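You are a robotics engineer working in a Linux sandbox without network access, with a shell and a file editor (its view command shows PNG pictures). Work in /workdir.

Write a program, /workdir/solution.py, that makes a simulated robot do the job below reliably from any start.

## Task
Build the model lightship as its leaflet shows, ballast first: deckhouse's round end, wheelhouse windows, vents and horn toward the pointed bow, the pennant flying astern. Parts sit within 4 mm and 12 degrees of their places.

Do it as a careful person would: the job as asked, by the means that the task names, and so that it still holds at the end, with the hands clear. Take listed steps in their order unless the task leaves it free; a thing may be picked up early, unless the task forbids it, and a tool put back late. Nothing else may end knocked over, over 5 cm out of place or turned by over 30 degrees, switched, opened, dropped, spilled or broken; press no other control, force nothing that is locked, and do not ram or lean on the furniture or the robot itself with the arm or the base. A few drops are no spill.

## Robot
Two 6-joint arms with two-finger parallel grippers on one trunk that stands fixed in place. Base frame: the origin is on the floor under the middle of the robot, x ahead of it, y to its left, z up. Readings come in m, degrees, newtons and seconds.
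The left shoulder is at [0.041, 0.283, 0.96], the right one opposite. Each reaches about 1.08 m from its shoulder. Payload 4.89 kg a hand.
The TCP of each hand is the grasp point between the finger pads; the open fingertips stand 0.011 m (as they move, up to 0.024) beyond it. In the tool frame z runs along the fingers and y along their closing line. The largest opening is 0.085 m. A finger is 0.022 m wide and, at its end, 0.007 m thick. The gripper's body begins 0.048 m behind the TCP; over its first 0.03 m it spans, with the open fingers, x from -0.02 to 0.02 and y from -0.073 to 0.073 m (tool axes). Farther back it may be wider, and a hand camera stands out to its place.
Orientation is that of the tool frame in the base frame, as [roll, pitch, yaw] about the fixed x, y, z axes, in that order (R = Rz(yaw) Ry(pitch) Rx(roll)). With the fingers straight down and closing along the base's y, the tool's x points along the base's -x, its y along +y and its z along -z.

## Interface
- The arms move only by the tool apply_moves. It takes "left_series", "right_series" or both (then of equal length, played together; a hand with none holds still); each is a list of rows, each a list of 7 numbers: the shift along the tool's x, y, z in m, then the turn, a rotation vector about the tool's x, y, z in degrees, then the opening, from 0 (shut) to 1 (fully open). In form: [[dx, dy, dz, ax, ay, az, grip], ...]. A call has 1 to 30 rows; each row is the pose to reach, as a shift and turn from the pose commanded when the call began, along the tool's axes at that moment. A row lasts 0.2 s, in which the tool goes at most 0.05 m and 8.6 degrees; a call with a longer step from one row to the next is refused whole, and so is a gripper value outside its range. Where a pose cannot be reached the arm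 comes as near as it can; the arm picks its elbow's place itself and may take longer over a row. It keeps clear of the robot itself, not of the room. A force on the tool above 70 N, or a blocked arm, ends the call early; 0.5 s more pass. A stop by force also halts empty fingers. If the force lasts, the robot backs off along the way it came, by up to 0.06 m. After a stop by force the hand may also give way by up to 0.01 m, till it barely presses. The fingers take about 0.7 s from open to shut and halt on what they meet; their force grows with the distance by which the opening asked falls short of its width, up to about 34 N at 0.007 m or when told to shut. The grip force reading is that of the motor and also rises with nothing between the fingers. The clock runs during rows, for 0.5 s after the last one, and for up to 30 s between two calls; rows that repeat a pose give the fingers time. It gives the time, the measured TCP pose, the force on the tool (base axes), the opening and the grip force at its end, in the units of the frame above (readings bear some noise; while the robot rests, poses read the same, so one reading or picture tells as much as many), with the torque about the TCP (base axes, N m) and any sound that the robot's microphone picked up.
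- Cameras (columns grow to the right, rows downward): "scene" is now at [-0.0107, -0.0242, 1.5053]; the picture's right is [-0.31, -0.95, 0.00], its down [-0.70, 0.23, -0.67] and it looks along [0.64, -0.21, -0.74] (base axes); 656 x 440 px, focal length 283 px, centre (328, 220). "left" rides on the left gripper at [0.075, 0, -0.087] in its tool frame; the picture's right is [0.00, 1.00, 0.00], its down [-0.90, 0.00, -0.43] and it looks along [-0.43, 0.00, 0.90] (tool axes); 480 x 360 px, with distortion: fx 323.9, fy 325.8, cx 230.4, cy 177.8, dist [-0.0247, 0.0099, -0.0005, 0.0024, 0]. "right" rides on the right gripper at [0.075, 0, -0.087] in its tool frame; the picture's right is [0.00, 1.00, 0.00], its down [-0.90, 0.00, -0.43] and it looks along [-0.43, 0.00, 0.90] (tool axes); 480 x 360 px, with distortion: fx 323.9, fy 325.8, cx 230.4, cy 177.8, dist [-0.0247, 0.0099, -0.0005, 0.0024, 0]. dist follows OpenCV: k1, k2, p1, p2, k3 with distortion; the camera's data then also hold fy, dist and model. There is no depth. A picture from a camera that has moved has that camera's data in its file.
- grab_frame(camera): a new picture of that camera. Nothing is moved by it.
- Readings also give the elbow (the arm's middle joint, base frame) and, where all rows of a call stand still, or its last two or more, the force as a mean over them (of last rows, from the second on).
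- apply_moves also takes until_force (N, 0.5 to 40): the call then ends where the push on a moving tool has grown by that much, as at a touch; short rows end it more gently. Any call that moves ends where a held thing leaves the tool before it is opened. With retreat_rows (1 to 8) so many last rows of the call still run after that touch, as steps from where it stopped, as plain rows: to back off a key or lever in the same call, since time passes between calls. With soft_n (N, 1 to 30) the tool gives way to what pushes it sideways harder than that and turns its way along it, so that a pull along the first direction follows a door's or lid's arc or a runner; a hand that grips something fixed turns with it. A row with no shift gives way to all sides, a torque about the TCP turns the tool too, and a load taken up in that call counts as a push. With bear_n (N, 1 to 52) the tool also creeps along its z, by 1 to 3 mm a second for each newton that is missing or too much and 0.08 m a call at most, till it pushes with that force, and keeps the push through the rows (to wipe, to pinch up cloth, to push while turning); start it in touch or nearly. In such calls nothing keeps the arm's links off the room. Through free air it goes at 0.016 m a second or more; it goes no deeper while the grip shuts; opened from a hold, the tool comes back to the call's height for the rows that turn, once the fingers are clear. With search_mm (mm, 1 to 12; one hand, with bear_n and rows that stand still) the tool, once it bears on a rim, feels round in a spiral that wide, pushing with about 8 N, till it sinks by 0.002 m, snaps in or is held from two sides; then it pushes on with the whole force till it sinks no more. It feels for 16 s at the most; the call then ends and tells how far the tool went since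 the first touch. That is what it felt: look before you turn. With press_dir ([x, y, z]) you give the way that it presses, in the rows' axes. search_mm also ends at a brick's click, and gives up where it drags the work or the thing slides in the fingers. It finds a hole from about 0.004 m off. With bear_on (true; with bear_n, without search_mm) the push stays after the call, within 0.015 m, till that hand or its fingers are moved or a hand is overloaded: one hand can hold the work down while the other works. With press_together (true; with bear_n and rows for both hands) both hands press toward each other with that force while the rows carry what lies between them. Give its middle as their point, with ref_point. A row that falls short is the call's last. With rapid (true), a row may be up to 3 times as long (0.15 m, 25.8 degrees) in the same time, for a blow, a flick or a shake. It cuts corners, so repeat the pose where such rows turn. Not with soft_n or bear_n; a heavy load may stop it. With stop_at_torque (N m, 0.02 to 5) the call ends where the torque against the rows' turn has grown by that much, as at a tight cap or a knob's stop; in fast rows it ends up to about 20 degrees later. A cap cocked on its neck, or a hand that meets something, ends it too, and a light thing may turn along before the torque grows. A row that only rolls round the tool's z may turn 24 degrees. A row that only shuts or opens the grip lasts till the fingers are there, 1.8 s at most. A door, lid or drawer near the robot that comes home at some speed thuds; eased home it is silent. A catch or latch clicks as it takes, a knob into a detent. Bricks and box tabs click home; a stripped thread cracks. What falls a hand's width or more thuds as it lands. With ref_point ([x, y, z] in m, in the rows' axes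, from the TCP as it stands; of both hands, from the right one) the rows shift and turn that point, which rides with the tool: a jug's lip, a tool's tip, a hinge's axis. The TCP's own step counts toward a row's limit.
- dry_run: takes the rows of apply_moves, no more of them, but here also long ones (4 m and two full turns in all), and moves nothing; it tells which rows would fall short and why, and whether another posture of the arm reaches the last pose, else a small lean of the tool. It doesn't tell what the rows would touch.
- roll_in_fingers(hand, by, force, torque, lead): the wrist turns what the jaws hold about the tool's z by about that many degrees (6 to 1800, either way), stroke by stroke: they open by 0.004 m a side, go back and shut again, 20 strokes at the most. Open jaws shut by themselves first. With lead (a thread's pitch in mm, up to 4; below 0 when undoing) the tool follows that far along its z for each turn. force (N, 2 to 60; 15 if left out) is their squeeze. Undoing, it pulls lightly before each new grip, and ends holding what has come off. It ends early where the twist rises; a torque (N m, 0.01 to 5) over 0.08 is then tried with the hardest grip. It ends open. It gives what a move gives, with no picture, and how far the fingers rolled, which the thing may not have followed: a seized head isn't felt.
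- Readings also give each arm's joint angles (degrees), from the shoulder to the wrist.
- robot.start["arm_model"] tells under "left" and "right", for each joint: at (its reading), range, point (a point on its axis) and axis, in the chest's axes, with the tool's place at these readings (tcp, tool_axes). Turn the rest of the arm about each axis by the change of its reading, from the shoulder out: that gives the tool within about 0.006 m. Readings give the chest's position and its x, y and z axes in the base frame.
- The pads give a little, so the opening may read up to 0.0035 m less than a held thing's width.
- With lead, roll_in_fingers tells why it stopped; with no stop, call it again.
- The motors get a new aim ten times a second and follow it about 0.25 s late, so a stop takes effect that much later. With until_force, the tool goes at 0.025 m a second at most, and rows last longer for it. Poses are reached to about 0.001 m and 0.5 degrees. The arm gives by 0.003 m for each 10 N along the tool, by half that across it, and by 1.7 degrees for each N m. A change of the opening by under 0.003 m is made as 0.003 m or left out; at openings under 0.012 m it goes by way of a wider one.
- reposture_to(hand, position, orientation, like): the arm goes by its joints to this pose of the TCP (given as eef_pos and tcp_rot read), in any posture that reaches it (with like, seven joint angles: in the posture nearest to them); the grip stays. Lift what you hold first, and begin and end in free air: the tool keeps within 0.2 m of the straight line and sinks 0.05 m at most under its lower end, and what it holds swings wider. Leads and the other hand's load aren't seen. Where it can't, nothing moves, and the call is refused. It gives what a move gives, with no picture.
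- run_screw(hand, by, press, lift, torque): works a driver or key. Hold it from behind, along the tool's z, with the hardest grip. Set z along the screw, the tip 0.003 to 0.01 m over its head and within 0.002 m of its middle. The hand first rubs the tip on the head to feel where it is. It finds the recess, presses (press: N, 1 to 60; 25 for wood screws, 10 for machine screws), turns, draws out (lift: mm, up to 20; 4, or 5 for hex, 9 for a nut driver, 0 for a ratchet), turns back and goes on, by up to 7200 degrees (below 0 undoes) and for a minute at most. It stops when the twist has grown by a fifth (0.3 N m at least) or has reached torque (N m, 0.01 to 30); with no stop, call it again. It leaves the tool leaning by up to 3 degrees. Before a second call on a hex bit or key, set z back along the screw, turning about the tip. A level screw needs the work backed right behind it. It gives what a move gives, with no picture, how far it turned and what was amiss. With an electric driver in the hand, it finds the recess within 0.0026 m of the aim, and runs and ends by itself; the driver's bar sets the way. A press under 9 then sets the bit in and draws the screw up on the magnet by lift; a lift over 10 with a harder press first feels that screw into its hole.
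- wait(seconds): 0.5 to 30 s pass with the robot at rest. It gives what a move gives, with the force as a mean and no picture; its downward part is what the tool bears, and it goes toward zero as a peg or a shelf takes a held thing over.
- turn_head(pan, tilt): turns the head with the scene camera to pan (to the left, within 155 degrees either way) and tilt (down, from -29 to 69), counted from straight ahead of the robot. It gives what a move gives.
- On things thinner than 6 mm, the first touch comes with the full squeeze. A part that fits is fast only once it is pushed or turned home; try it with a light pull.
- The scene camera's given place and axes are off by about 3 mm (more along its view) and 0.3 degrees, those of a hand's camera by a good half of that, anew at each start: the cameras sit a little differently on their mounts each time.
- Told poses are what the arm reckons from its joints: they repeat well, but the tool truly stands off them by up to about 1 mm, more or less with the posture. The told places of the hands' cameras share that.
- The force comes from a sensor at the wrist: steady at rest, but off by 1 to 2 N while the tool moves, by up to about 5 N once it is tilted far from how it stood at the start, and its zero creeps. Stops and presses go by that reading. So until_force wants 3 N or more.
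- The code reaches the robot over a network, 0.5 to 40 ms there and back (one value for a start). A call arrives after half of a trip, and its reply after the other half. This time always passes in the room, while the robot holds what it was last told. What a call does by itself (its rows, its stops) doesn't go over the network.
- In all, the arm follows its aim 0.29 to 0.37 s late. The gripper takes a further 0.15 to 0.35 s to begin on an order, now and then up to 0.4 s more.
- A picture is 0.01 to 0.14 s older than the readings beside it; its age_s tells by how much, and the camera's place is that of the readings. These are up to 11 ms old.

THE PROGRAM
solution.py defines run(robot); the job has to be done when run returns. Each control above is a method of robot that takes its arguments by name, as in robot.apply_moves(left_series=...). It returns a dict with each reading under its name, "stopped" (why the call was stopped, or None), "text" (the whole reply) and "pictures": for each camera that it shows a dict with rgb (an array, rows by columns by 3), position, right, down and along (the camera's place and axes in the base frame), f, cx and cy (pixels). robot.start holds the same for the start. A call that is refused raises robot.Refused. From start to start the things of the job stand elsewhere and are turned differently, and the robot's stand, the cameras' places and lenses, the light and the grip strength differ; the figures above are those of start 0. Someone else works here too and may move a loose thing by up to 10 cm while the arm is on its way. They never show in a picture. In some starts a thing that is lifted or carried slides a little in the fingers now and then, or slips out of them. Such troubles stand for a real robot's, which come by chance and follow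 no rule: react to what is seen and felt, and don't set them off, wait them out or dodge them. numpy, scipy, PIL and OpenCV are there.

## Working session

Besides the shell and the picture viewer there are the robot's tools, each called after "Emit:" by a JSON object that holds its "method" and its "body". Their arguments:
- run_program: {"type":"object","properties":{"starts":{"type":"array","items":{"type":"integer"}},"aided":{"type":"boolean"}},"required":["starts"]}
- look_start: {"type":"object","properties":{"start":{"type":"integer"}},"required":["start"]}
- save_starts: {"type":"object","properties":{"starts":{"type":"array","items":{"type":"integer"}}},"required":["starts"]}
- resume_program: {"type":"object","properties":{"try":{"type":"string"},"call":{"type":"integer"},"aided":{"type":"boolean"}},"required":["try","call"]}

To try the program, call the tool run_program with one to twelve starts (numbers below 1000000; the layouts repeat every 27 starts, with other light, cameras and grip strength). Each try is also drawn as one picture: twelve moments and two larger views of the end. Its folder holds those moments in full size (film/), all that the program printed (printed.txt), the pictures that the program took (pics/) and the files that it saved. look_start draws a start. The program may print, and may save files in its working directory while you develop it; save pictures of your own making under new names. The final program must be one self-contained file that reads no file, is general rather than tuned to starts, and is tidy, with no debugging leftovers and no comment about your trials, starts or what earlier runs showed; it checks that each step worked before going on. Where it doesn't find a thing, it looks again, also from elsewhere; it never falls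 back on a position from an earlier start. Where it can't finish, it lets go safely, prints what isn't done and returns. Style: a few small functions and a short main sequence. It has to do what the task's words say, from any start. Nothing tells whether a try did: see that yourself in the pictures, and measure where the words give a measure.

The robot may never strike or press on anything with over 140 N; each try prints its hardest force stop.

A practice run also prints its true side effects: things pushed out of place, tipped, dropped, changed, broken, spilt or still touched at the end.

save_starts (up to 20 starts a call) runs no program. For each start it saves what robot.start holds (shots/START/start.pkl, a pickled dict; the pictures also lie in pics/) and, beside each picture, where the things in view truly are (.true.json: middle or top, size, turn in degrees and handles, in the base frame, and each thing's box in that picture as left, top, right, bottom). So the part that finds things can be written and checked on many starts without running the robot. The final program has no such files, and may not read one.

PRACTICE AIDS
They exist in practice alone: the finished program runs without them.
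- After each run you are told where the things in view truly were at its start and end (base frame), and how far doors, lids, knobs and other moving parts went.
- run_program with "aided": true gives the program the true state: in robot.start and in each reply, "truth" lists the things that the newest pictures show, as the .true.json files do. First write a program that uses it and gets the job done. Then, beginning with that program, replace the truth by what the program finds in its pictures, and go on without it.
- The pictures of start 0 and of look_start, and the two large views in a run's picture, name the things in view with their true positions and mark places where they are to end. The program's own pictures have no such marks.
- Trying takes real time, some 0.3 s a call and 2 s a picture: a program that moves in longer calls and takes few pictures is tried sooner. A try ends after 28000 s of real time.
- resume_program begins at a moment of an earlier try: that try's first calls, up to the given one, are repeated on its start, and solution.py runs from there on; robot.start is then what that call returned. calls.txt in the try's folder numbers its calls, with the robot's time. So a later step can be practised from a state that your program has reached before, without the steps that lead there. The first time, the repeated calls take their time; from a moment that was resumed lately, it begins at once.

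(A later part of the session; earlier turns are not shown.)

```bash
cd /workdir && cat src/g_kinematics.py src/h_hand.py src/i_plan.py
```

```text
# ---------------------------------------------------------------- arms

SHOULDER = np.array([0.06, 0.42, 0.96])
UPPER_ARM, FOREARM, WRIST_ASIDE, WRIST_LINK, HAND = 0.425, 0.392, 0.134, 0.1, 0.242
JOINT_RANGE = np.array([[-70, -30, 14, 25, 28, -172], [80, 100, 148, 215, 152, 172]])
MAX_OPENING = 0.085
DOWN = turn('y', 180)


def solve_joints(sign, pose):
    """Joint angles for a tool pose, elbow up; sign is 1 for the left arm, -1 for the right."""
    x, y, z = pose[:3, :3].T
    wrist = pose[:3, 3] - HAND * z - SHOULDER * (1, sign, 1)
    aside = np.arcsin(min(1, WRIST_ASIDE / np.hypot(*wrist[:2])))
    pan = np.arctan2(wrist[1], wrist[0]) + sign * aside
    out, across = np.array([[np.cos(pan), np.sin(pan), 0], [-np.sin(pan), np.cos(pan), 0]])
    link = unit(np.cross(z, across))
    ahead, above = (wrist - WRIST_LINK * link) @ out, wrist[2] - WRIST_LINK * link[2]
    bend = (ahead ** 2 + above ** 2 - UPPER_ARM ** 2 - FOREARM ** 2) / (2 * UPPER_ARM * FOREARM)
    elbow = np.arccos(np.clip(bend, -1, 1))
    lift = np.arctan2(ahead, above) - np.arctan2(FOREARM * np.sin(elbow), UPPER_ARM + FOREARM * bend)
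    pitch = lift + elbow + np.arctan2(link[2], link @ out)
    swing = np.arccos(np.clip(-sign * z @ across, -1, 1))
    return np.degrees([-sign * pan, lift, elbow, pitch, swing, sign * np.arctan2(-y @ link, -x @ link)])


def arm_chain(sign, joints):
    """The tool pose, and points along the arm from the elbow to the wrist."""
    pan, lift, elbow, pitch, swing, roll = np.radians(joints)
    out = np.array([np.cos(pan), -sign * np.sin(pan), 0])
    up = np.array([0, 0, 1.0])
    across = np.cross(up, out)
    upper, fore, link = (np.sin(a) * out + np.cos(a) * up
                         for a in (lift, lift + elbow, lift + elbow - pitch + np.pi / 2))
    first = SHOULDER * (1, sign, 1) + UPPER_ARM * upper
    second = first + FOREARM * fore
    third = second - sign * WRIST_ASIDE * across
    wrist = third + WRIST_LINK * link
    z = np.sin(swing) * np.cross(across, link) - sign * np.cos(swing) * across
    x = -np.cos(roll) * link + sign * np.sin(roll) * np.cross(z, link)
    pose = shift(*(wrist + HAND * z))
    pose[:3, :3] = np.column_stack([x, np.cross(z, x), z])
    return pose, np.vstack([np.linspace(first, second, 5), third, wrist, wrist + 0.06 * z])


def in_range(joints):
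    return bool(np.all((JOINT_RANGE[0] <= joints) & (joints <= JOINT_RANGE[1])))


# ---------------------------------------------------------------- room for the hand

PLAY = 3 * MM       # between each open finger and a part
BACK_OFF = 0.06     # the straight way to and from a grasp
HOVER = 0.02        # of a part over its seat, and over the ground when it is lifted
HAND_EYE = np.array([0.075, 0, -0.087])


def fingertip(width):
    """How far the fingertips stand beyond the TCP at that opening."""
    return np.sqrt((57.1 * MM) ** 2 - (width / 2 - 4.9 * MM) ** 2) - 31.5 * MM


@cache
def hand_boxes(width, play=0.0):
    """Low and high corners of boxes around one half (y > 0) of the hand, its finger first."""
    inner, outer, tip = width / 2 / MM, (width / 2 + play) / MM, fingertip(width) / MM
    return MM * np.array([
        [(-11, inner, tip - 60), (11, outer + 7, tip)], [(-8, inner, tip - 60), (8, outer + 14.5, tip - 7)],
        [(-19.5, inner, -60), (19.5, outer + 18, tip - 37)], [(-14, inner, -60), (14, outer + 32, tip - 40)],
        [(-14, inner, -60), (14, outer / 2 + 50, tip - 50)], [(-22, 0, -150), (22, 64 + outer / 4, -47)],
        [(-40, 0, -150), (40, 40, -72)], [(-58, 0, -150), (97, 24, -76)]])


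@cache
def hand_corners(width, play=0.0):
    corners = np.array([corner for ends in hand_boxes(width, play) for corner in product(*ends.T)])
    return np.vstack([corners, corners * (1, -1, 1)])


@cache
def finger_shape(width):
    return Shape([box('black', *(ends * (1, side, 1) / MM).T) for ends in hand_boxes(width)[:4] for side in (1, -1)], 20)


def gap_to_boxes(points, boxes, most):
    """The least distance of points in the tool's frame from the hand's boxes."""
    points = np.column_stack([points[:, 0], np.abs(points[:, 1]), points[:, 2]])
    points = points[np.all((points > boxes.min((0, 1)) - most) & (points < boxes.max((0, 1)) + most), 1)]
    return length(np.maximum(np.maximum(boxes[:, :1] - points, points - boxes[:, 1:]), 0)).min(initial=most)


class Obstacles:
    """Things to keep clear of. Gaps are told up to the most that is asked for."""

    def __init__(self, things):
        self.things = [(shape, inverse(pose)) for shape, pose in things]
        self.skin = np.vstack([moved(pose, shape.skin) for shape, pose in things])

    def gap(self, points, most):
        for shape, into in self.things:
            local = moved(into, points)
            near = np.all((local > shape.low - most) & (local < shape.high + most), 1)
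            if near.any():
                most = min(most, shape.distance(local[near]).min())
        return most

    def hand_gap(self, tool, width, play, most):
        most = gap_to_boxes(moved(inverse(tool), self.skin), hand_boxes(width, play), most)
        return self.gap(moved(tool, hand_corners(width, play)), most) if most > 0 else 0

    def arm_gap(self, sign, joints, most):
        return self.gap(arm_chain(sign, joints)[1], most + 0.055) - 0.055


# ---------------------------------------------------------------- choosing a grasp

@dataclass
class Grasp:
    """The tool's pose and the pinched point in a part's frame, and the part's width there.

    rough: whether the part may turn as the fingers shut, so that it can only be laid down.
    """
    pose: np.ndarray
    centre: np.ndarray
    width: float
    cost: float
    rough: bool = False


@dataclass
class Plan:
    """One arm's way to take a part from source to goal."""
    sign: int
    grasp: Grasp
    source: np.ndarray
    goal: np.ndarray
    cost: float


@cache
def grasps(kind):
    """The ways to hold a part without touching it but with the pads."""
    shape, found = kind.shape, []
    foot = shape.corners[shape.corners[:, 2] < shape.low[2] + 0.1 * MM] + 5 * MM * UP
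    for rank, (centre, axis, width) in enumerate(kind.grips):
        centre, width = np.array(centre) * MM, width * MM
        spins = range(0, 180, 15) if axis == 'r' and kind.symmetry else [90 * (axis == 'x')]
        for spin, lean, flip in product(spins, range(0, 360, 15), (0, 180)):
            way = shift(*centre) @ turn('xz', (90 * (axis == 'z'), spin)) @ turn('zy', (flip, lean))
            for (depth, shallow), aside in product(((13, 0), (8, 0.6), (5, 2), (3, 5)), (0, -4, 4, -7, 7)):
                pose = way @ shift(aside * MM, 0, depth * MM - fingertip(width))
                if gap_to_boxes(moved(inverse(pose), shape.skin), hand_boxes(width + 2 * MM, PLAY), MM) > 0:
                    eye = moved(pose, HAND_EYE)
                    blind = kind.rolls and np.all(shape.cast(eye, unit(foot - eye))[0] < length(foot - eye) - 3 * MM)
                    found.append(Grasp(pose, centre, width, 0.8 * min(rank, 3) + shallow + 0.04 * aside ** 2 + 5 * blind))
    return found


def rough_grasps(part):
    """Grasps from above across a part just as it lies; the best have their two contacts opposite."""
    shape, found = part.kind.shape, []
    ground = moved(part.pose, shape.corners)[:, 2].min()
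    for yaw, aside, (lean, rise) in product(range(0, 360, 10), np.arange(-shape.radius, shape.radius, 4 * MM),
                                            ((0, 2), (0, 8), (-20, 6), (20, 6), (-40, 9), (40, 9))):
        tips = shift(*part.centre[:2], ground + rise * MM) @ turn('z', yaw) @ shift(aside) @ turn('y', 180 + lean)
        points = moved(inverse(tips) @ part.pose, shape.edge)
        points = points[(np.abs(points[:, 0]) < 11 * MM) & (points[:, 2] < -MM)]
        low, high = points[:, 1].min(initial=1), points[:, 1].max(initial=-1)
        one, other = (points[(np.abs(points[:, 1] - side) < 0.4 * MM) & (np.abs(points[:, 0]) < 10 * MM)]
                      for side in (low, high))
        if len(one) and len(other) and 3 * MM < high - low < MAX_OPENING - 2 * PLAY:
            way, width, pinch = inverse(part.pose) @ tips, round(high - low, 3), (one.mean(0) + other.mean(0)) / 2
            skew = length((one[:, None] - other)[..., ::2]).min() / width
            cost = 10 * skew + 100 * (width + length(moved(way, pinch) - shape.centre_of_mass))
            if abs(pinch[0]) < 7 * MM and pinch[2] < -2 * MM:
                pose = way @ shift(0, pinch[1], -fingertip(width))
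                found.append(Grasp(pose, moved(way, pinch), width, cost, rough=True))
    return found


def distrust(kind, failed):
    """Makes a grasp that has failed, and those like it, less welcome."""
    for grasp in grasps(kind):
        if grasp.width == failed.width and angle(grasp.pose[:3, 2], failed.pose[:3, 2]) < 20:
            grasp.cost *= 1.3
    failed.cost += 0.5


def look_alikes(kind, pose):
    """The poses in which the part looks as it does in this one."""
    return np.array([pose @ turn('z', a) for a in range(0, 360, 360 // kind.symmetry if kind.symmetry else 15)])


def awkwardness(tools):
    """A cost for tool poses: of leaning, of rolling the fingers, and of having the camera underneath."""
    lean, roll = angle(tools[..., :3, 2], -UP), np.abs(tools[..., 2, 1])
    cost = (lean / 35) ** 2 + 6 * roll ** 2 + 0.6 * np.maximum(-tools[..., 2, 0], 0)
    return np.where((lean < 80) & (roll < 0.8), cost, np.inf)


def levelled(tool, width):
    """The tool with its fingers level, if they nearly are; shutting then sets the part straight."""
    slope = np.cross(UP, tool[:3, 1]) * tool[2, 1] * (abs(tool[2, 1]) < 0.3)
    return nudged(tool, np.append(np.zeros(3), slope), moved(tool, (fingertip(width) - 4 * MM) * UP))


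def tool_way(kind, tool):
    """The tool at a part, raised with it, and backed off from it."""
    return [tool, shift(z=kind.depth * MM + HOVER) @ tool, tool @ shift(z=-BACK_OFF)]


class Station:
    """A pose where a part is to be taken or left, and what each grasp costs there."""

    def __init__(self, kind, pose, obstacles, options=None):
        self.kind, self.poses, self.obstacles, self.known = kind, look_alikes(kind, pose), obstacles, {}
        self.grasps = options or grasps(kind)
        self.tools = self.poses @ np.array([grasp.pose for grasp in self.grasps])[:, None]
        self.awkward = awkwardness(self.tools)

    def cost(self, sign, index):
        """The cost of that grasp for that arm, and the look-alike pose that suits it best."""
        if (sign, index) not in self.known:
            best, pose = np.inf, None
            for k in self.awkward[index].argsort():
                if self.awkward[index, k] < min(best, self.awkward[index].min() + 5):
                    cost = self.awkward[index, k] + self.trouble(sign, self.tools[index, k], self.grasps[index].width)
                    best, pose = (cost, self.poses[k]) if cost < best else (best, pose)
            self.known[sign, index] = best, pose
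        return self.known[sign, index]

    def trouble(self, sign, tool, width):
        """A cost for working at this tool pose: of stretching, of twisting and of little room."""
        way = tool_way(self.kind, levelled(tool, width))
        joints = np.array([solve_joints(sign, pose) for pose in way])
        margin, gap = np.minimum(joints - JOINT_RANGE[0], JOINT_RANGE[1] - joints).min(), 5 * MM
        if margin < 2:
            return np.inf
        for pose in [*way, *(between(way[0], end, 0.5) for end in way[1:])]:
            gap = self.obstacles.hand_gap(pose, width, PLAY, gap)
            if gap < 1.2 * MM:
                return np.inf
        if self.obstacles.arm_gap(sign, joints[0], 0.02) < 0.01:
            return np.inf
        return 3 / margin + (joints[0, 5] / 200) ** 2 + 0.25 * (5 - gap / MM) ** 2


def plan_move(source, goal, limit):
    """The best plan from one station to another that costs less than the limit, or None."""
    options, best = source.grasps, None
    least = np.array([grasp.cost for grasp in options]) + source.awkward.min(1) + goal.awkward.min(1)
    for index, sign in product(least.argsort(), (1, -1)):
        if least[index] > limit - 0.3:
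            break
        cost, start = source.cost(sign, index)
        if cost + options[index].cost + goal.awkward[index].min() < limit:
            more, end = goal.cost(sign, index)
            if cost + more + options[index].cost < limit:
                limit = cost + more + options[index].cost
                best = Plan(sign, options[index], start, end, limit)
    return best


def free_spots(bench, obstacles):
    """Roomy places on the mat, near both arms."""
    points = moved(bench.board, grid(np.arange(-380, 381, 10), np.arange(-175, 100, 10), [15]) * MM)
    room = np.min([shape.distance(moved(into, points)) for shape, into in obstacles.things[2:]], 0)
    reach = np.max([length((points - SHOULDER * (1, sign, 1))[:, :2]) for sign in (1, -1)], 0)
    merit = np.minimum(room, 0.06) - 0.3 * np.maximum(reach - 0.83, 0) - (room < 0.03)
    for _ in range(3):
        spot = points[merit.argmax()]
        merit[length(points - spot) < 0.1] = -np.inf
        yield spot - 15 * MM * UP


def stops(bench, part, obstacles):
    """Where a part can be left to take it anew: in a free socket of the racks, or on the mat."""
    kind, others = part.kind, Obstacles(bench.placed(part) + bench.fixtures()[3:])
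    rests = [] if kind in (HORN, MAST) else [np.eye(4)]
    if part.pose[2, 2] < -0.3:
        rests += [rest for rest in kind.rests[1:] if rest[2, 2] > -0.3]
    elif part.pose[2, 2] < 0.9:
        rests.append(tipped(part.pose[2, :3]))
    on_mat = [standing(kind.shape, turn('z', yaw) @ rest, spot)
              for spot in free_spots(bench, obstacles) for rest in rests for yaw in range(0, 360, 45)]
    return [pose for pose in bench.rack_seats(kind) + on_mat if others.gap(moved(pose, kind.shape.skin), 0.01) > 4 * MM]


def plan_detour(source, goal, halts):
    """The first of three moves that lead to the goal, or else any move that sets the part more upright."""
    lasts = [halt for halt in halts if plan_move(goal, halt, 12)]
    firsts = [(halt, plan) for halt in halts if (plan := plan_move(source, halt, 22))]
    firsts.sort(key=lambda first: first[1].cost - 20 * first[0].poses[0, 2, 2])
    for halt, plan in firsts:
        if any(plan_move(halt, last, 17) for last in lasts):
            return plan
    return next((plan for _, plan in firsts if length((plan.goal - plan.source)[:3, 3]) > 0.05), None)


def plan_rough_move(part, halts, obstacles):
    """A move that lays a part down where it has room, and less upside down if possible."""
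    options = rough_grasps(part)
    source = Station(part.kind, part.pose, obstacles, options)
    plans = [plan_move(source, Station(part.kind, shift(z=6 * MM) @ halt.poses[0], obstacles, options), 30)
             for halt in halts if halt.poses[0, 2, 2] < 0.9 or part.pose[2, 2] > 0.9]
    return min(filter(None, plans), key=lambda plan: plan.cost - 20 * plan.goal[2, 2], default=None)


def plan_step(bench, part):
    """The next move for a part, and whether that seats it. It may take a stop on the way."""
    obstacles = Obstacles(bench.things(part))
    source, goal = (Station(part.kind, pose, obstacles) for pose in (part.pose, bench.goal(part)))
    direct = best = plan_move(source, goal, 14)
    limit = direct.cost - 2 if direct else 20
    halts = [Station(part.kind, pose, obstacles) for pose in stops(bench, part, obstacles)] if limit > 6 else []
    for halt in halts:
        first = plan_move(source, halt, limit)
        second = first and plan_move(goal, halt, limit)
        if second:
            best, limit = first, max(first.cost, second.cost) - 1
    best = best or plan_detour(source, goal, halts) or plan_rough_move(part, halts, obstacles)
    return best, direct is not None and best is direct
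```

```bash
cd /workdir && cat src/j_arm.py
```

```text
# ---------------------------------------------------------------- moving an arm

class Mishap(Exception):
    """A step didn't go as it should."""


def pad(material, faces, side):
    corner = [(6.13 + 4.8 * np.cos(a), 6.77 + 4.8 * np.sin(a)) for a in np.radians([0, 30, 60, 90])]
    return material, np.array([(sign * x, side * y, z) for x, z in corner + [(10.93, -25.75)]
                               for sign in (1, -1) for y in faces])


OPEN_PADS = Shape([pad(material, faces, side) for side in (1, -1)
                   for material, faces in (('black', (42.54, 44.06)), ('other', (44.06, 49.13)))])


def camera_correction(picture, tool):
    """How a hand's camera sits off its told place, from where the open fingers show in its picture."""
    view = View(picture)
    fits = [fit(OPEN_PADS, tool @ shift(x * MM, 0, z * MM), [view], (4, 4, 4, 0.2, 0.2, 0.2), spreads=(2, 1, 0.4))
            for x, z in product((-1.5, 1.5), (-2, 2))]
    return inverse(view.pose) @ tool @ inverse(max(fits, key=lambda result: result[1])[0]) @ view.pose


def paced(curve, speed=1.0):
    """Poses along a curve (a function of 0 to 1), a row apart, easing in and out."""
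    shares = np.linspace(0, 1, 25)
    poses = np.array([curve(share) for share in shares])
    steps = inverse(poses[:-1]) @ poses[1:]
    effort = np.cumsum([0, *np.maximum(length(steps[:, :3, 3]) / 0.044, length(rotation_vector(steps)) / 0.13)]) / speed
    count = np.arange(1, int(effort[-1] + 3.6))
    rates = np.minimum(1, 0.4 * np.minimum(count, count[::-1]))
    return [curve(share) for share in np.interp(np.cumsum(rates) / rates.sum() * effort[-1], effort, shares)]


def straight(a, b, speed=1.0):
    return paced(lambda share: between(a, b, share), speed) if np.abs(a - b).max() > 1e-6 else []


# How a load may have moved in the fingers: mm along and degrees about the tool's axes,
# and by how much better its edges must fit for that to be believed.
SLIDES = [((0, 0, 0, 0, 0, 0), 0), ((-2.5, 0, 0, 0, 0, 0), 0.03), ((2.5, 0, 0, 0, 0, 0), 0.05),
          ((0, 0, 2.5, 0, 0, 0), 0.04), ((0, 0, 5, 0, 0, 0), 0.04), ((0, 0, 8, 0, 0, 0), 0.05),
          *(((0, 0, 0, roll, swing, 0), 0.05) for roll, swing in ((6, 0), (-6, 0), (0, 7), (0, -7)))]


@dataclass
class Load:
    """What a hand holds: its pose in the tool's frame, and where it was taken."""
    part: Part
    pose: np.ndarray
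    grasp: Grasp
    source: np.ndarray

    @property
    def kind(self):
        return self.part.kind

    def fitted(self, slide, views):
        """The fit after such a slide. One camera can hardly tell distances, so it gets little slack."""
        pinch, roll = moved(self.pose, self.grasp.centre), 2 if self.kind.rolls else 0.7
        slack = (0.2, 0.3, 1, roll, 0.6, 0.7) if slide[2] else (0.5, 0.3, 0.15, roll, 0.6, 0.7)
        start = nudged(self.pose, MM_AND_DEGREES * slide, pinch)
        return fit(self.kind.shape, start, views, slack, spreads=(1, 0.6, 0.3), frame=shift(*pinch))

    def measure(self, views):
        """Measures how the part sits in the fingers."""
        for _ in range(3):
            fits = [self.fitted(slide, views) for slide, _ in SLIDES]
            best = np.argmax([edges - doubt for (_, edges), (_, doubt) in zip(fits, SLIDES)])
            if fits[best][1] < 0.4:
                raise Mishap('it is askew in the fingers')
            self.pose = fits[best][0]
            if best == 0:
                break


class Arm:
    """One arm with its camera."""

    def __init__(self, robot, side):
        self.robot, self.side, self.sign = robot, side, 1 if side == 'left' else -1
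        self.opening, self.load, self.mat_colour = MAX_OPENING, None, np.array([105.0, 105.0, 85.0])
        self.read(robot.start)
        picture = robot.start['pictures'][side]
        self.correction = camera_correction(picture, self.pose)
        self.mount = inverse(self.pose) @ camera_pose(picture) @ self.correction
        self.parking = shift(0.35, 0.55 * self.sign, 1.1) @ DOWN

    def read(self, reply):
        self.pose = shift(*reply[f'{self.side}_eef_pos']) @ turn('xyz', reply[f'{self.side}_tcp_rot'])
        self.width, self.stopped = reply[f'{self.side}_grip_width'], reply.get('stopped')

    def settle(self):
        self.read(self.robot.wait(seconds=0.5))

    def view(self):
        self.settle()
        picture = self.robot.grab_frame(camera=self.side)['pictures'][self.side]
        return View(picture, self.correction, [(finger_shape(round(self.width, 3)), self.pose)])

    def sight(self, view, bench):
        sight = Sight(view, bench.fixtures(), self.mat_colour)
        self.mat_colour = sight.mat_colour
        return sight

    def follow(self, poses, **options):
        """Goes through the poses, a row each, until something stops it."""
        for first in range(0, len(poses), 20):
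            steps = inverse(self.pose) @ np.array(poses[first:first + 20])
            rows = np.column_stack([steps[:, :3, 3], np.degrees(rotation_vector(steps)),
                                    np.full(len(steps), self.opening / MAX_OPENING)])
            self.read(self.robot.apply_moves(**{f'{self.side}_series': rows.tolist()}, **options))
            if self.stopped:
                return

    def go(self, poses, **options):
        """Goes through the poses, where nothing should stop it."""
        self.follow(poses, **options)
        if poses and (self.stopped or length(self.pose[:3, 3] - poses[-1][:3, 3]) > 8 * MM):
            raise Mishap(f'the {self.side} arm stopped short: {self.stopped}')

    def slide(self, pose, speed=0.6, **options):
        self.go(straight(self.pose, pose, speed), **options)

    def grip(self, opening):
        self.opening = min(opening, MAX_OPENING)
        self.follow([self.pose])

    def reaches(self, pose):
        return in_range(solve_joints(self.sign, pose))

    def outline(self, pose):
        """Points on the hand and on its load."""
        points = [hand_corners(round(max(self.width, self.opening), 3))]
        return moved(pose, np.vstack(points + ([moved(self.load.pose, self.load.kind.shape.skin)] if self.load else [])))

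    def gap(self, pose, obstacles, opening=0.0):
        most = obstacles.hand_gap(pose, round(max(self.width, self.opening, opening), 3), 0.0, 0.02)
        most = obstacles.gap(self.outline(pose), most) if self.load else most
        return obstacles.arm_gap(self.sign, solve_joints(self.sign, pose), most)

    def holds(self):
        return self.load is not None and self.width > max(MM, self.load.grasp.width - 5 * MM)

    def raised(self, pose, height):
        """The pose with all of the hand above a height."""
        return shift(z=max(0, height - self.outline(pose)[:, 2].min())) @ pose

    def drawn_in(self, pose):
        """The pose, nearer to the shoulder if the reach demands it."""
        inward = unit((SHOULDER * (1, self.sign, 1) - pose[:3, 3]) * (1, 1, 0))
        return next(filter(self.reaches, (shift(*(inward * step)) @ pose for step in np.arange(0, 0.3, 0.02))), pose)

    def route(self, goal, obstacles, height):
        """How much room a way over that height lacks, its way up, and its way on to the goal."""
        ends = [self.drawn_in(self.raised(pose, height)) for pose in (self.pose, goal)]
        first, last = (solve_joints(self.sign, pose) for pose in ends)
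        over = paced(lambda share: self.raised(arm_chain(self.sign, first + share * (last - first))[0], height))
        lack = 0.015 - min(self.gap(pose, obstacles) for pose in over)
        for low, high in zip((self.pose, goal), ends):
            gaps = [self.gap(between(low, high, share), obstacles) for share in np.linspace(0, 1, 8)]
            lack = max(lack, min(gaps[0], 0.008) - MM - min(gaps))
        return lack, straight(self.pose, ends[0]), over + straight(ends[1], goal)

    def travel(self, goal, obstacles, opening=None):
        """Goes to the goal over everything on the table. The fingers move only once the hand is up."""
        before, after = self.opening, self.opening if opening is None else min(opening, MAX_OPENING)
        self.opening, routes = after, []
        for height in MAT_HEIGHT + np.array([0.09, 0.13, 0.17, 0.21, 0.25, 0.32]):
            routes.append(self.route(goal, obstacles, height))
            if routes[-1][0] <= 0:
                break
        _, up, onward = min(routes, key=lambda route: route[0])
        if after > before:
            self.opening = before
            self.go(up)
            self.opening, up = after, []
        self.go(up + onward)

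    def viewpoints(self, target, distance, things, obstacles, size=0.012):
        """Tool poses from which the camera sees the target, each with a cost; the cheapest first."""
        around, joints, found = target + size * grid((-1, 0, 1), (-1, 0, 1), [0]), solve_joints(self.sign, self.pose), []
        for heading_, elevation in product(range(0, 360, 30), (85, 72, 60, 48)):
            for further in (0, 0.04, 0.08):
                camera = shift(*target) @ turn('xz', (-90 - elevation, heading_)) @ turn('z', 180) @ shift(z=-distance - further)
                tool = camera @ inverse(self.mount)
                if self.reaches(tool) and self.outline(tool)[:, 2].min() > MAT_HEIGHT + 0.09 and self.gap(tool, obstacles, MAX_OPENING) > 0.018:
                    eye = camera[:3, 3]
                    hidden = np.mean(cast(eye, unit(around - eye), things)[0] < length(around - eye))
                    way = np.abs(solve_joints(self.sign, tool) - joints).max()
                    found.append((6 * hidden + way / 100 + 10 * further + abs(elevation - 68) / 60, tool))
                    break
        return sorted(found, key=lambda viewpoint: viewpoint[0])
```

```bash
cd /workdir && cat src/k_job.py; cat dev/debug.py dev/drop.py
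```

```text
# ---------------------------------------------------------------- the job

# Where to feel for a seat whose rim a load has met, in steps ahead and aside.
PROBES = [(0, 0), (0, 0), (1, 0), (-1, 0), (0, 1), (0, -1), (0, 0), (2, 0), (-2, 0), (1, 1), (-1, -1), (1, -1), (-1, 1)]
PROBE_STEP = 1.7 * MM


class Stuck(Exception):
    """The job can't go on."""


class Builder:
    """Looks for the parts, takes them and seats them, with one arm at a time."""

    def __init__(self, robot):
        self.robot, self.bench = robot, Bench()
        self.arms = {arm.sign: arm for arm in (Arm(robot, 'left'), Arm(robot, 'right'))}
        self.arm = self.arms[1]

    def obstacles(self, *left_out):
        return Obstacles(self.bench.things(*left_out))

    def park(self, arm):
        if length(arm.pose[:3, 3] - arm.parking[:3, 3]) > 0.02:
            if self.bench.board is None:
                arm.go(straight(arm.pose, arm.parking))
            else:
                arm.travel(arm.parking, self.obstacles(), MAX_OPENING)

    def use(self, sign):
        """Makes way for one arm by parking the other."""
        self.park(self.arms[-sign])
        self.arm = self.arms[sign]
        return self.arm

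    def arm_for(self, point):
        """The arm on whose side a point lies; near the middle, the one that is at work."""
        return self.use(self.arm.sign if abs(point[1]) < 0.08 else 1 if point[1] > 0 else -1)

    # ---- looking

    def look(self, target, distance, count, *left_out):
        """Views of a point, from as many different directions."""
        arm, obstacles, views = self.arm_for(target), self.obstacles(), []
        for _ in range(count):
            options = [(cost + sum(max(0, 42 - angle(moved(tool, arm.mount[:3, 3]) - target, view.eye - target)) / 8
                                   for view in views), tool)
                       for cost, tool in arm.viewpoints(target, distance, self.bench.things(*left_out), obstacles)]
            if options:
                arm.travel(min(options, key=lambda option: option[0])[1], obstacles, MAX_OPENING)
                views.append(arm.view())
        return views

    def locate_board(self):
        """Finds the board with the head's camera; in doubt, anew with the arms out of its way."""
        found = [find_board(View(self.robot.start['pictures']['scene']))] if self.bench.board is None else []
        for pan in (0, -15, 15):
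            if all(edges < 0.65 for _, edges in found):
                self.stand_clear()
                self.robot.turn_head(pan=pan, tilt=45)
                found.append(find_board(View(self.robot.grab_frame(camera='scene')['pictures']['scene'])))
        board, edges = max(found, key=lambda result: result[1])
        if edges < 0.5:
            raise Mishap('the hull is not to be seen')
        self.bench.move_board(board)

    def survey(self, closely=False):
        """Looks over the whole board with the hands' cameras."""
        bench, views = self.bench, []
        columns, rows = (8, (-0.19, -0.06, 0.1)) if closely else (6, (-0.15, 0.07))
        for column, x in enumerate(np.linspace(-0.39, 0.39, columns)):
            for y in rows[::(-1) ** column]:
                spot = moved(bench.board, np.array([x, y, 0.02]))
                views += [(view, self.arm) for view in self.look(spot, 0.24 if closely else 0.32, 1)]
        if bench.measure_board([view for view, _ in views], (15, 15, 15, 0.2, 0.2, 1), (8, 4, 2, 1, 0.5)) < 0.55:
            self.locate_board()
            raise Mishap('the board is not where it was thought to be')
        bench.update([arm.sight(view, bench) for view, arm in views])

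    def inspect(self, part, target, distance):
        """Looks for a part at a point, from two sides."""
        views = self.look(target, distance, 2, part)
        if not views:
            raise Mishap('there is no place to look at it from')
        self.bench.measure_board(views, (1, 1, 1, 0.05, 0.05, 0.1), (2, 1, 0.5))
        sights = [self.arm.sight(view, self.bench) for view in views]
        self.bench.update(sights, part)
        return sights

    def find(self, part):
        """Gets a close look at the part, searching ever wider if it is lost; returns those sights."""
        searches = [self.survey, lambda: self.survey(closely=True)]
        if part.pose is not None or part.last_seen is not None:
            searches.insert(0, lambda: self.inspect(part, part.last_seen, 0.33))
        for _ in range(9):
            if part.pose is not None:
                centre = part.centre
                sights = self.inspect(part, centre, 0.19 + 0.6 * part.kind.shape.radius)
                if part.pose is not None and length(part.centre - centre) < 0.05:
                    return sights
            elif searches:
                searches.pop(0)()
        raise Stuck(f'the {part.kind.name} is not to be found')

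    # ---- taking

    def take(self, part, plan, sights):
        """Goes over the part, checks that it is still there, grasps it and lifts it."""
        arm, shape, grasp = self.use(plan.sign), part.kind.shape, plan.grasp
        _, _, backed_off = tool_way(part.kind, levelled(plan.source @ grasp.pose, grasp.width))
        arm.travel(backed_off, self.obstacles(), grasp.width + 2 * PLAY)
        last = arm.sight(arm.view(), self.bench)
        views = [sight.view for sight in self.bench.sights_of(part, sights)] + 2 * [last.view]
        others = self.bench.things(part)[2:]
        last.expect(self.bench.placed(part))
        check = match(shape, plan.source, [last], others, (2, 2, 1, 2, 2, 4))
        if check.quality < 0.65 or length(moved(check.pose, shape.middle) - part.centre) > 3 * MM:
            raise Mishap('it has moved')
        pose, _ = fit(shape, check.pose, views, (2, 2, 2, 3, 3, 4), others, (1, 0.5, 0.3))
        tool, lifted, _ = tool_way(part.kind, levelled(pose @ grasp.pose, grasp.width))
        arm.slide(tool @ shift(z=-0.03))
        arm.go(straight(arm.pose, tool, 0.12) + [tool], until_force=10)
        off = moved(inverse(arm.pose), tool[:3, 3])
        arm.grip(0)
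        if grasp.rough:
            grasp.width = arm.width
        if not max(MM, grasp.width - 4 * MM) < arm.width < grasp.width + 3 * MM:
            distrust(part.kind, grasp)
            raise Mishap(f'the fingers shut to {arm.width / MM:.0f} mm, not on it')
        part.last_seen, part.pose, part.held = part.centre, None, True
        arm.load = Load(part, shift(off[0], 0, off[2]) @ inverse(grasp.pose), grasp, tool @ inverse(grasp.pose))
        arm.slide(lifted, 0.3)

    # ---- placing

    def view_load(self):
        """A view of the load and of what lies beyond it, with the tool's pose."""
        view = self.arm.view()
        if not self.arm.holds():
            raise Mishap('it has slipped out')
        return view, self.arm.pose

    def measure_host(self, host, views):
        """Measures anew the part or board that is to take the load; returns how far it was off."""
        if host is None:
            before = self.bench.board
            self.bench.measure_board(views, (2, 2, 0.7, 0.1, 0.1, 0.3), (2, 1, 0.5, 0.3))
            return self.bench.board @ inverse(before)
        before = host.pose
        pose, edges = fit(host.kind.shape, before, views, (1.5, 1.5, 0.4, 0.5, 0.5, 1), self.bench.things(host)[2:])
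        if edges < 0.45:
            raise Mishap(f'the {host.kind.name} is not where it was')
        host.pose = pose
        return pose @ inverse(before)

    def aim(self, goal, host):
        """Hovers over the goal and measures both the load and its seat; returns the true goal."""
        arm, load, obstacles = self.arm, self.arm.load, self.obstacles()
        _, hover, _ = tool_way(load.kind, goal @ inverse(load.pose))
        back = unit(hover[:3, 0] * (-1, -1, 0))
        asides = [shift(*(0.035 * way + 0.01 * UP)) @ hover for way in (back, np.cross(back, UP), np.cross(UP, back), -back)]
        views = []
        for tool in [pose for pose in asides if arm.reaches(pose) and arm.gap(pose, obstacles) > 0.008][:1] + [hover]:
            if views:
                arm.slide(tool)
            else:
                arm.travel(tool, obstacles)
            views.append(self.view_load())
        load.measure([view.within(tool) for view, tool in views + views[-1:]])
        for view, tool in views:
            view.fingers.append((load.kind.shape, tool @ load.pose))
        return self.measure_host(host, [view for view, _ in views]) @ goal

    def lower(self, goal):
        """Lowers the load toward its goal until it bears; returns by how much it stays above it."""
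        arm, depth = self.arm, self.arm.load.kind.depth * MM
        tool = goal @ inverse(arm.load.pose)
        above, below = shift(z=depth + 6 * MM) @ tool, shift(z=-6 * MM) @ tool
        if not arm.reaches(tool) or arm.gap(above, self.obstacles()) < 0.5 * MM:
            raise Mishap('it sits in the fingers so that it cannot be placed')
        arm.go(straight(arm.pose, above, 0.4) + 2 * [above])
        arm.follow(straight(arm.pose, below, 0.05), until_force=7)
        if 2 * MM < arm.pose[2, 3] - tool[2, 3] < depth - MM:
            arm.follow(straight(arm.pose, below, 0.05), until_force=14)
        return arm.pose[2, 3] - tool[2, 3]

    def insert(self, goal):
        """Lowers the load into its seat; where it meets the rim, feels for the seat around there."""
        arm, load, highest = self.arm, self.arm.load, 0
        ahead = unit(arm.pose[:3, 0] * (1, 1, 0))
        for forth, aside in PROBES:
            left = self.lower(shift(*(PROBE_STEP * (forth * ahead + aside * np.cross(UP, ahead)))) @ goal)
            highest = max(highest, left)
            if left < max(3.5 * MM, highest - 0.75 * load.kind.depth * MM):
                return
            arm.slide(shift(z=load.kind.depth * MM + HOVER - left) @ arm.pose, 0.3)
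            view, tool = self.view_load()
            load.measure(2 * [view.within(tool)])
        distrust(load.kind, load.grasp)
        raise Mishap('it does not go into its seat')

    def let_go(self):
        arm, load = self.arm, self.arm.load
        load.part.pose, load.part.held, arm.load = arm.pose @ load.pose, False, None
        arm.grip(load.grasp.width + 2 * PLAY)
        arm.slide(arm.pose @ shift(z=-BACK_OFF), 0.4)

    def lay_down(self, pose):
        """Leaves the load where that takes no precision."""
        arm = self.arm
        arm.travel(tool_way(arm.load.kind, pose @ inverse(arm.load.pose))[1], self.obstacles())
        self.lower(pose)
        self.let_go()

    def stand(self, pose, host=None):
        """Leaves the load upright, in a socket or on the mat."""
        self.insert(self.aim(pose, host))
        self.let_go()

    def check_seat(self, part, views):
        """Measures a part that should sit in its place, and notes whether it does."""
        goal, play = self.bench.goal(part), 0.3 if len(views) == 1 else 1
        part.pose, edges = fit(part.kind.shape, goal, views, (play, play, 3, 1, 1, 2), self.bench.things(part)[2:])
        return edges > 0.55 and self.bench.judge(part)

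    def recover(self):
        """Frees the hand after a mishap. A load goes back to where it was taken, or else straight down."""
        arm = self.arm
        arm.settle()
        if arm.holds():
            with suppress(Mishap, self.robot.Refused):
                arm.slide(shift(z=0.02) @ arm.pose, 0.3)
                self.lay_down(arm.load.source)
        if arm.holds():
            arm.follow(straight(arm.pose, shift(z=MAT_HEIGHT - arm.pose[2, 3]) @ arm.pose, 0.1), until_force=4)
        if arm.load:
            part, arm.load = arm.load.part, None
            part.last_seen, part.held = arm.pose[:3, 3] * (1, 1, 0) + MAT_HEIGHT * UP, False
        arm.grip(max(arm.opening, arm.width + 2 * PLAY))
        arm.follow(straight(arm.pose, shift(z=0.04) @ arm.pose, 0.4))

    # ---- steps

    def advance(self, part):
        """Finds the part and moves it once: to its place, or to where it can be taken better."""
        sights = self.find(part)
        if self.bench.judge(part):
            return
        plan, final = plan_step(self.bench, part)
        if plan is None:
            raise Mishap('there is no way to grasp it')
        self.take(part, plan, sights)
        if final:
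            part.offered = True
            self.stand(plan.goal, part.host)
            if not self.check_seat(part, [self.arm.view()]):
                self.check_seat(part, self.look(part.centre, 0.2, 2, part))
        elif plan.grasp.rough or plan.goal[2, 2] < 0.9:
            self.lay_down(plan.goal)
        else:
            self.stand(plan.goal)

    def seat(self, part):
        for _ in range(5):
            self.advance(part)
            if part.seated:
                return
        raise Mishap('it is still not in its place')

    def review(self):
        """Looks over the model, and notes any part that is no longer where it was left."""
        bench = self.bench
        for x in (-0.15, 0, 0.15):
            views = self.look(moved(bench.board, np.array([x, 0, 0.13])), 0.26, 2, *bench.parts)
            for part in bench.parts:
                if part.kind is not BALLAST and abs(moved(inverse(bench.board), part.centre)[0] - x) < 0.075:
                    pose, edges = fit(part.kind.shape, part.pose, views, (1, 1, 1, 2, 2, 2), bench.things(part)[2:])
                    part.seated = edges > 0.45 and length((pose - part.pose)[:3, 3]) < 4 * MM

    def stand_clear(self):
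        for arm in self.arms.values():
            self.park(arm)

    def attempt(self, name, step, *arguments):
        """Does a step, freeing the hand and beginning it anew after each mishap."""
        for _ in range(10):
            try:
                return step(*arguments)
            except (Mishap, self.robot.Refused) as mishap:
                print(f'{name}: {mishap}')
                with suppress(Mishap, self.robot.Refused):
                    self.recover()
        raise Stuck(f'too many mishaps with the {name}')

    def build(self):
        for part in self.bench.parts:
            if not part.seated:
                self.bench.prefer_forward(part)
                self.attempt(part.kind.name, self.seat, part)


def run(robot):
    builder = Builder(robot)
    try:
        builder.attempt('board', builder.locate_board)
        builder.attempt('survey', builder.survey)
        builder.build()
        builder.attempt('review', builder.review)
        builder.build()
    except Stuck as reason:
        print(f'Giving up: {reason}.')
    with suppress(Stuck):
        builder.attempt('parking', builder.stand_clear)
    left = [part.kind.name for part in builder.bench.parts if not part.seated]
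    print(f'Not in place: {", ".join(left)}.' if left else 'The lightship is built.')


# ======== debugging wrappers
import time as _time, pickle as _pickle
_T0=_time.time(); _STATE={'clock':0,'calls':0}
np.set_printoptions(precision=1,suppress=True,linewidth=200)
_print=print
def _log(*a):
    with open('log.txt','a') as f: _print(f"[{_STATE['calls']} {_STATE['clock']:.0f} {_time.time()-_T0:.0f} v{len(_REC)-1}]",*a,file=f)
def print(*a): _log('PRINT',*a); _print(*a)
def _d(a,b,frame=None):
    D=inverse(a)@b; return f"{D[:3,3]*1000}mm {np.degrees(rotation_vector(D))}d"
class _Robot:
    def __init__(s,r): s.r=r; s.start=r.start; s.Refused=r.Refused
    def __getattr__(s,n):
        def call(**k):
            out=getattr(s.r,n)(**k); _STATE['calls']+=1; _STATE['clock']=out.get('clock',_STATE['clock']); _STATE['last']=out
            if 'truth' in out: _STATE['truth']=out['truth']
            if n=='apply_moves' and out['stopped'] and not ('as was asked' in out['stopped'] and k.get('until_force')==7):
                side='left' if 'left_series' in k else 'right'
                _log('   stop:',out['stopped'],out[side+'_force'],'|',out['text'].split('\n')[0][:330] if 'bear_n' in k else '')
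            return out
        return call
def _wrap(cls,name,after=None,before=None):
    old=getattr(cls,name)
    def new(self,*a,**k):
        pre=before(self,*a,**k) if before else None
        out=old(self,*a,**k)
        if after: after(self,out,pre,*a,**k)
        return out
    setattr(cls,name,new)
def _search(s,m,pre,part,*a):
    if m or _time.time()-pre>3: _log('   search',part.kind.name,m and f'q{m.quality:.2f} c{m.colours:.1f} e{m.edges:.2f} at {moved(inverse(s.board)@m.pose,part.kind.shape.middle)*1000} tilt {angle(m.pose[:3,2],UP):.0f}')
_wrap(Bench,'search',_search,lambda *a:_time.time())
_wrap(Bench,'measure_board',lambda s,e,pre,*a:_log(f'   board e{e:.2f}',_d(pre,s.board)),lambda s,*a:s.board)
_wrap(Bench,'update',lambda s,o,pre,*a:any(p.pose is None for p in s.loose()) and _log('   lost:',[p.kind.name for p in s.loose() if p.pose is None]))
_plan_step=plan_step
def plan_step(bench,part):
    t=_time.time(); pl,fin=_plan_step(bench,part)
    if pl: _log(f"PLAN {part.kind.name} {'LR'[pl.sign<0]} cost {pl.cost:.1f} (grasp {pl.grasp.cost:.1f} w{pl.grasp.width*1000:.0f}{' ROUGH'*pl.grasp.rough}) lean {angle((pl.source@pl.grasp.pose)[:3,2],-UP):.0f},{angle((pl.goal@pl.grasp.pose)[:3,2],-UP):.0f} tilt {angle(part.pose[:3,2],UP):.0f} from {moved(inverse(bench.board),part.centre)*1000}",'' if fin else f'STOP at {moved(inverse(bench.board),pl.goal[:3,3])*1000} tilt {angle(pl.goal[:3,2],UP):.0f}',f'{_time.time()-t:.0f}s')
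    else: _pickle.dump((bench.board,[(p.pose,p.seated) for p in bench.parts],bench.parts.index(part)),open(f"noplan{_STATE['calls']}.pkl",'wb'))
    return pl,fin
_match=match
def match(shape,pose,sights,others,slack,*a):
    m=_match(shape,pose,sights,others,slack,*a)
    if slack==(2,2,1,2,2,4): _log(f'   pregrasp q{m.quality:.2f} e{m.edges:.2f}',_d(pose,m.pose))
    return m
_wrap(Builder,'take',lambda s,o,pre,part,plan,si:_STATE.update(nominal=s.arm.load.pose) or _log(f'   taken w{s.arm.width*1000:.1f}'))
def _lm(s,o,pre,v):
    sh=s.kind.shape; _log('   load mid',(moved(s.pose,sh.middle)-moved(pre,sh.middle))*1000,'rot',np.degrees(rotation_vector(s.pose@inverse(pre))),f"e{_STATE['e'][-10]:.2f}/{max(_STATE['e'][-9:]):.2f}")
_wrap(Load,'measure',_lm,lambda s,v:s.pose)
_fit=fit
def fit(*a,**k):
    p,e=_fit(*a,**k); _STATE['e']=_STATE.get('e',[])[-20:]+[e]; return p,e
_wrap(Builder,'measure_host',lambda s,o,pre,h,v:h and _log(f"   host e{_STATE['e'][-1]:.2f}",_d(pre,h.pose)),lambda s,h,v:h and h.pose)
_wrap(Builder,'lower',lambda s,o,pre,goal:_log('   lower' if abs(o)<.0035 else '   MISS',_d(goal,s.arm.pose@s.arm.load.pose)))
_wrap(Bench,'judge',lambda s,o,pre,part:part.offered and _log('   seated' if o else '   NOT SEATED',part.kind.name,_d(s.goal(part),pre),f"e{_STATE['e'][-1]:.2f}"),lambda s,part:part.pose)
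_wrap(Builder,'check_seat',lambda s,o,pre,part,v:o or _log('   CHECK FAILED',len(v),f"e{_STATE['e'][-1]:.2f}"))
def _route(s,o,pre,goal,ob,h):
    _STATE['lack']=min(_STATE['lack'],o[0]) if h>MAT_HEIGHT+.1 else o[0]
    if h>MAT_HEIGHT+.3 and _STATE['lack']>0: _log(f"   LACK {_STATE['lack']*1000:.1f}")
_wrap(Arm,'route',_route)
_wrap(Builder,'review',lambda s,o,pre:_log('   REVIEW',[p.kind.name for p in s.bench.parts if not p.seated],np.array(_STATE['e'][-14:]).round(2).tolist()))
_REC=[]
def _builder(s,o,pre,*a): _STATE['b']=s
_wrap(Builder,'__init__',_builder)
def _view(s,v,pre):
    import sys
    b=_STATE['b'].bench; f=sys._getframe(2); names=[]
    while f and len(names)<4: names.append(f.f_code.co_name); f=f.f_back
    _REC.append(dict(call=_STATE['calls'],side=s.side,tool=s.pose,width=s.width,corr=s.correction,tag=[n for n in names if n!='new'],board=b.board,parts=[(p.pose,p.seated,p.held) for p in b.parts],load=s.load and s.load.pose,truth=_STATE.get('truth'),nominal=_STATE.get('nominal')))
    _pickle.dump(_REC,open('rec.pkl','wb'))
_wrap(Arm,'view',_view)
def _rec(s):
    _STATE['n']=_STATE.get('n',0)+1; _log('MISHAP')
    if _STATE['n']>_MAX: raise SystemError('too many mishaps')
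_wrap(Builder,'recover',None,_rec)
_MAX=7
_run=run
def run(robot):
    try: _run(_Robot(robot))
    except SystemError as e: print(e)


# ======== practice: open the fingers once after each first lift
_MAX=60
_DROPPED=set()
_take=Builder.take
def _take_and_drop(s,part,plan,sights):
    _take(s,part,plan,sights)
    if part not in _DROPPED and part.kind is not DECKHOUSE:
        _DROPPED.add(part); arm=s.arm; rng=np.random.default_rng(_STATE['calls'])
        for _ in range(30):
            to=nudged(arm.pose,np.append(rng.normal(0,.014,3)*(1,1,0),rng.normal(0,.2,3)),moved(arm.pose,.02*UP))
            y=moved(inverse(s.bench.board)@to@arm.load.pose,part.kind.shape.middle)[1]
            if y<-.185: to=shift(*(s.bench.board[:3,1]*(-.185-y)+.004*UP))@to
            if arm.reaches(to) and min(arm.gap(between(arm.pose,to,k),s.obstacles()) for k in(.3,.6,1))>.003:
                arm.slide(to); break
        arm.grip(arm.width+.012)
        raise Mishap('DROPPED on purpose')
Builder.take=_take_and_drop
_attempt=Builder.attempt
def _go_on(s,name,step,*a):
    if name=='review': raise Stuck('no review')
    try: return _attempt(s,name,step,*a)
    except Stuck as e:
        print('STUCK',e)
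        if not a or any(p.host is a[0] for p in s.bench.parts): raise
Builder.attempt=_go_on
_ps=plan_step
def plan_step(b,p):
    pl,f=_ps(b,p)
    if pl is None: raise Stuck('no plan')
    return pl,f
```

```bash
cd /workdir && cat dev/sub.py dev/log.sh dev/odd.sh dev/noplan.py dev/montecarlo.py dev/plantest.py; ls runs/015*/noplan*.pkl
```

```text
def sub(p,a,b):
    p='/workdir/'+p; s=open(p).read(); assert s.count(a)>=1,(p,a); open(p,'w').write(s.replace(a,b))
def between(p,a,b,new):
    p='/workdir/'+p; s=open(p).read(); i=s.index(a); j=s.index(b,i) if b else len(s); open(p,'w').write(s[:i]+new+s[j:])
def cut(P,a,b,new):
    s=open(P).read(); i=s.index(a); j=s.index(b,i) if b else len(s); open(P,'w').write(s[:i]+new+s[j:])
#!/bin/bash
# compact log
sed -e 's/stopped in row \([0-9]*\) (\(left\|right\) hand): /r\1 /' -e 's/the force on the tool changed by as much as was asked; the commanded pose now lies on the row.s line, as far along as the tool got/force/' -e 's/  */ /g' -e 's/\[ /[/g' /workdir/runs/$1/log.txt | cut -c1-${2:-200}
#!/bin/bash
# only what is out of the ordinary, with the plan that it belongs to
for n in "$@"; do d=$(ls -d /workdir/runs/*start$n | tail -1); echo "== $n"
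/workdir/dev/log.sh $(basename $d) 150 | awk '/PLAN/{plan=$0} /MISS|PRINT|NOT SEATED|CHECK|LACK|lost|REVIEW|ROUGH|stop:/{if(plan){print plan; plan=""} print}'; done
import sys; sys.path.insert(0,'/workdir/dev')
from mcshow import *
def load_case(f):
    board,parts,i=pickle.load(open(f,'rb')); B=Bench(); B.board=board
    for p,(pose,seated) in zip(B.parts,parts): p.pose,p.seated=pose,seated
    return B,B.parts[i]
if __name__=='__main__':
    ims=[]
    for f in sys.argv[2:]:
        B,p=load_case(f); ims.append(top(B,p,f'{(moved(inverse(B.board),p.centre)*1000).round()} {p.pose[2,:3].round(1)}',300))
        if sys.argv[1]=='plan': t=time.time(); print(f,p.kind.name,chain(B,p),time.time()-t,flush=True)
    sheet(ims,5)
import sys,time; sys.path.insert(0,'/workdir/dev')
from plantest import *
def case(seed):
    rng=np.random.default_rng(seed)
    while True:
        s=int(rng.integers(27)); B=bench(s); i=seed%15; p=B.parts[i]
        if p.pose is None: continue
        for q in B.parts[:i]: q.pose=B.goal(q); q.seated=True
        ob=Obstacles(B.things(p)[2:]); k=p.kind
        rests=k.rests[1:]; h=np.array([moved(r,k.shape.centre_of_mass)[2]-moved(r,k.shape.corners)[:,2].min() for r in rests]); w=h**-3
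        for _ in range(30):
            r=int(rng.choice(len(rests),p=w/w.sum())); a=rng.random()*6.283; d=np.array([np.cos(a),np.sin(a),0]); R=turn('z',rng.random()*360)@rests[r]
            for dist in np.arange(rng.uniform(.015,.05),0,-.002):
                c=p.centre+d*dist; l=moved(inverse(B.board),c)*1000
                if l[1]<-228 or l[0]>505: continue
                c[2]=B.board[2,3]-(.006 if abs(l[0])>420 or l[1]<-200 else 0)
                pose=standing(k.shape,R,c)
                if ob.gap(moved(pose,k.shape.skin),.01)>0 and Obstacles(B.fixtures()[:2]).gap(moved(pose,k.shape.skin),.01)>-.0005:
                    p.pose=pose; return s,B,p,r+1,ob.gap(moved(pose,k.shape.skin),.05)
def chain(B,p):
    out=[]
    for hop in range(5):
        t0=time.time(); pl,fin=plan_step(B,p)
        if not pl: out.append('NONE'); break
        out.append(f"{'LR'[pl.sign<0]}{pl.cost:.1f} w{pl.grasp.width*1000:.0f}/{angle((pl.source@pl.grasp.pose)[:3,2],-UP):.0f},{angle((pl.goal@pl.grasp.pose)[:3,2],-UP):.0f}"+('' if fin else f' t{angle(pl.goal[:3,2],UP):.0f}'))
        if fin: break
        p.pose=pl.goal
    else: out.append('NONE-LOOP')
    return out
if __name__=='__main__':
    for seed in map(int,sys.argv[1:]):
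        s,B,p,r,gap=case(seed); t=time.time()
        head=f"{seed} L{s} {p.kind.name} rest{r} up{p.pose[2,:3].round(1).tolist()} at {(moved(inverse(B.board),p.centre)[:2]*1000).round().astype(int).tolist()} gap {gap*1000:.0f}"
        print(head,' | '.join(chain(B,p)),f'{time.time()-t:.0f}s',flush=True)
import sys,time; sys.path.insert(0,'/workdir/dev')
from data import *
L=pickle.load(open('/workdir/dev/layouts.pkl','rb'))
def true_pose(B,t,rng):
    k=KINDS[t['name']]; c=np.array(t['centre'])
    if t['tilt']==0: return truth_poses(t)[0]
    if t['tilt']<25:
        ps=truth_poses(t); ob=Obstacles(B.fixtures())
        return max(ps,key=lambda p:ob.gap(moved(p,k.shape.skin),.01))
    rs=[r for r in k.rests if abs(angle(r[2,:3],UP)-t['tilt'])<9] or k.rests[1:2]
    r=min(rs,key=lambda r:abs(moved(r,k.shape.middle)[2]-moved(r,k.shape.corners)[:,2].min()+B.board[2,3]-c[2])+rng.random()*1e-4)
    R=turn('z',t['yaw']-heading(r[:3,0]))@r
    if abs(r[2,0])>.9: R=turn('z',rng.random()*360)@r
    return standing(k.shape,R,np.array([*c[:2],B.board[2,3]]))
def bench(s):
    H,T=L[s]; B=Bench(); B.board=H; rng=np.random.default_rng(s)
    T=sorted([t for t in T if t['name'] in KINDS],key=lambda t:-moved(inverse(H),np.array(t['centre']))[0])
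    for t in T:
        p=next(p for p in B.parts if p.kind is KINDS[t['name']] and p.pose is None); p.pose=true_pose(B,t,rng)
    Hs,GT=pickle.load(open('/workdir/dev/gt.pkl','rb'))
    for n,q in GT.get(s,[]):
        p=min((p for p in B.parts if p.kind is KINDS[n]),key=lambda p:length(p.pose[:3,3]-q[:3,3]))
        if q[2,2]<.9 and p.kind is not BALLAST: p.pose=H@inverse(Hs[s])@q
    return B
if __name__=='__main__':
  for s in map(int,sys.argv[1:]):
    B=bench(s); out=[]; t=time.time()
    for p in B.parts:
        g=B.goal(p)
        for hop in range(4 if p.pose is not None else 0):
            t0=time.time(); pl,fin=plan_step(B,p)
            ly='_' if p.pose[2,2]<.9 else ''
            if not pl: out.append(f'{p.kind.name[-4:]}{ly} NONE'); break
            if pl.cost>3.7 or not fin or hop: out.append(f"{p.kind.name[-4:]}{ly} {'LR'[pl.sign<0]}{pl.cost:.1f}/{angle((pl.source@pl.grasp.pose)[:3,2],-UP):.0f},{angle((pl.goal@pl.grasp.pose)[:3,2],-UP):.0f}"+('' if fin else f' [{time.time()-t0:.0f}s]->{(moved(inverse(B.board),pl.goal[:3,3])*1000).round().astype(int).tolist()}'))
            if fin: break
            p.pose=pl.goal
        p.pose=g; p.seated=True
    print(s,f'{time.time()-t:.0f}s',' | '.join(out),flush=True)
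runs/015_start163/noplan291.pkl
runs/015_start163/noplan316.pkl
runs/015_start163/noplan918.pkl
runs/015_start164/noplan1131.pkl
runs/015_start164/noplan759.pkl
```

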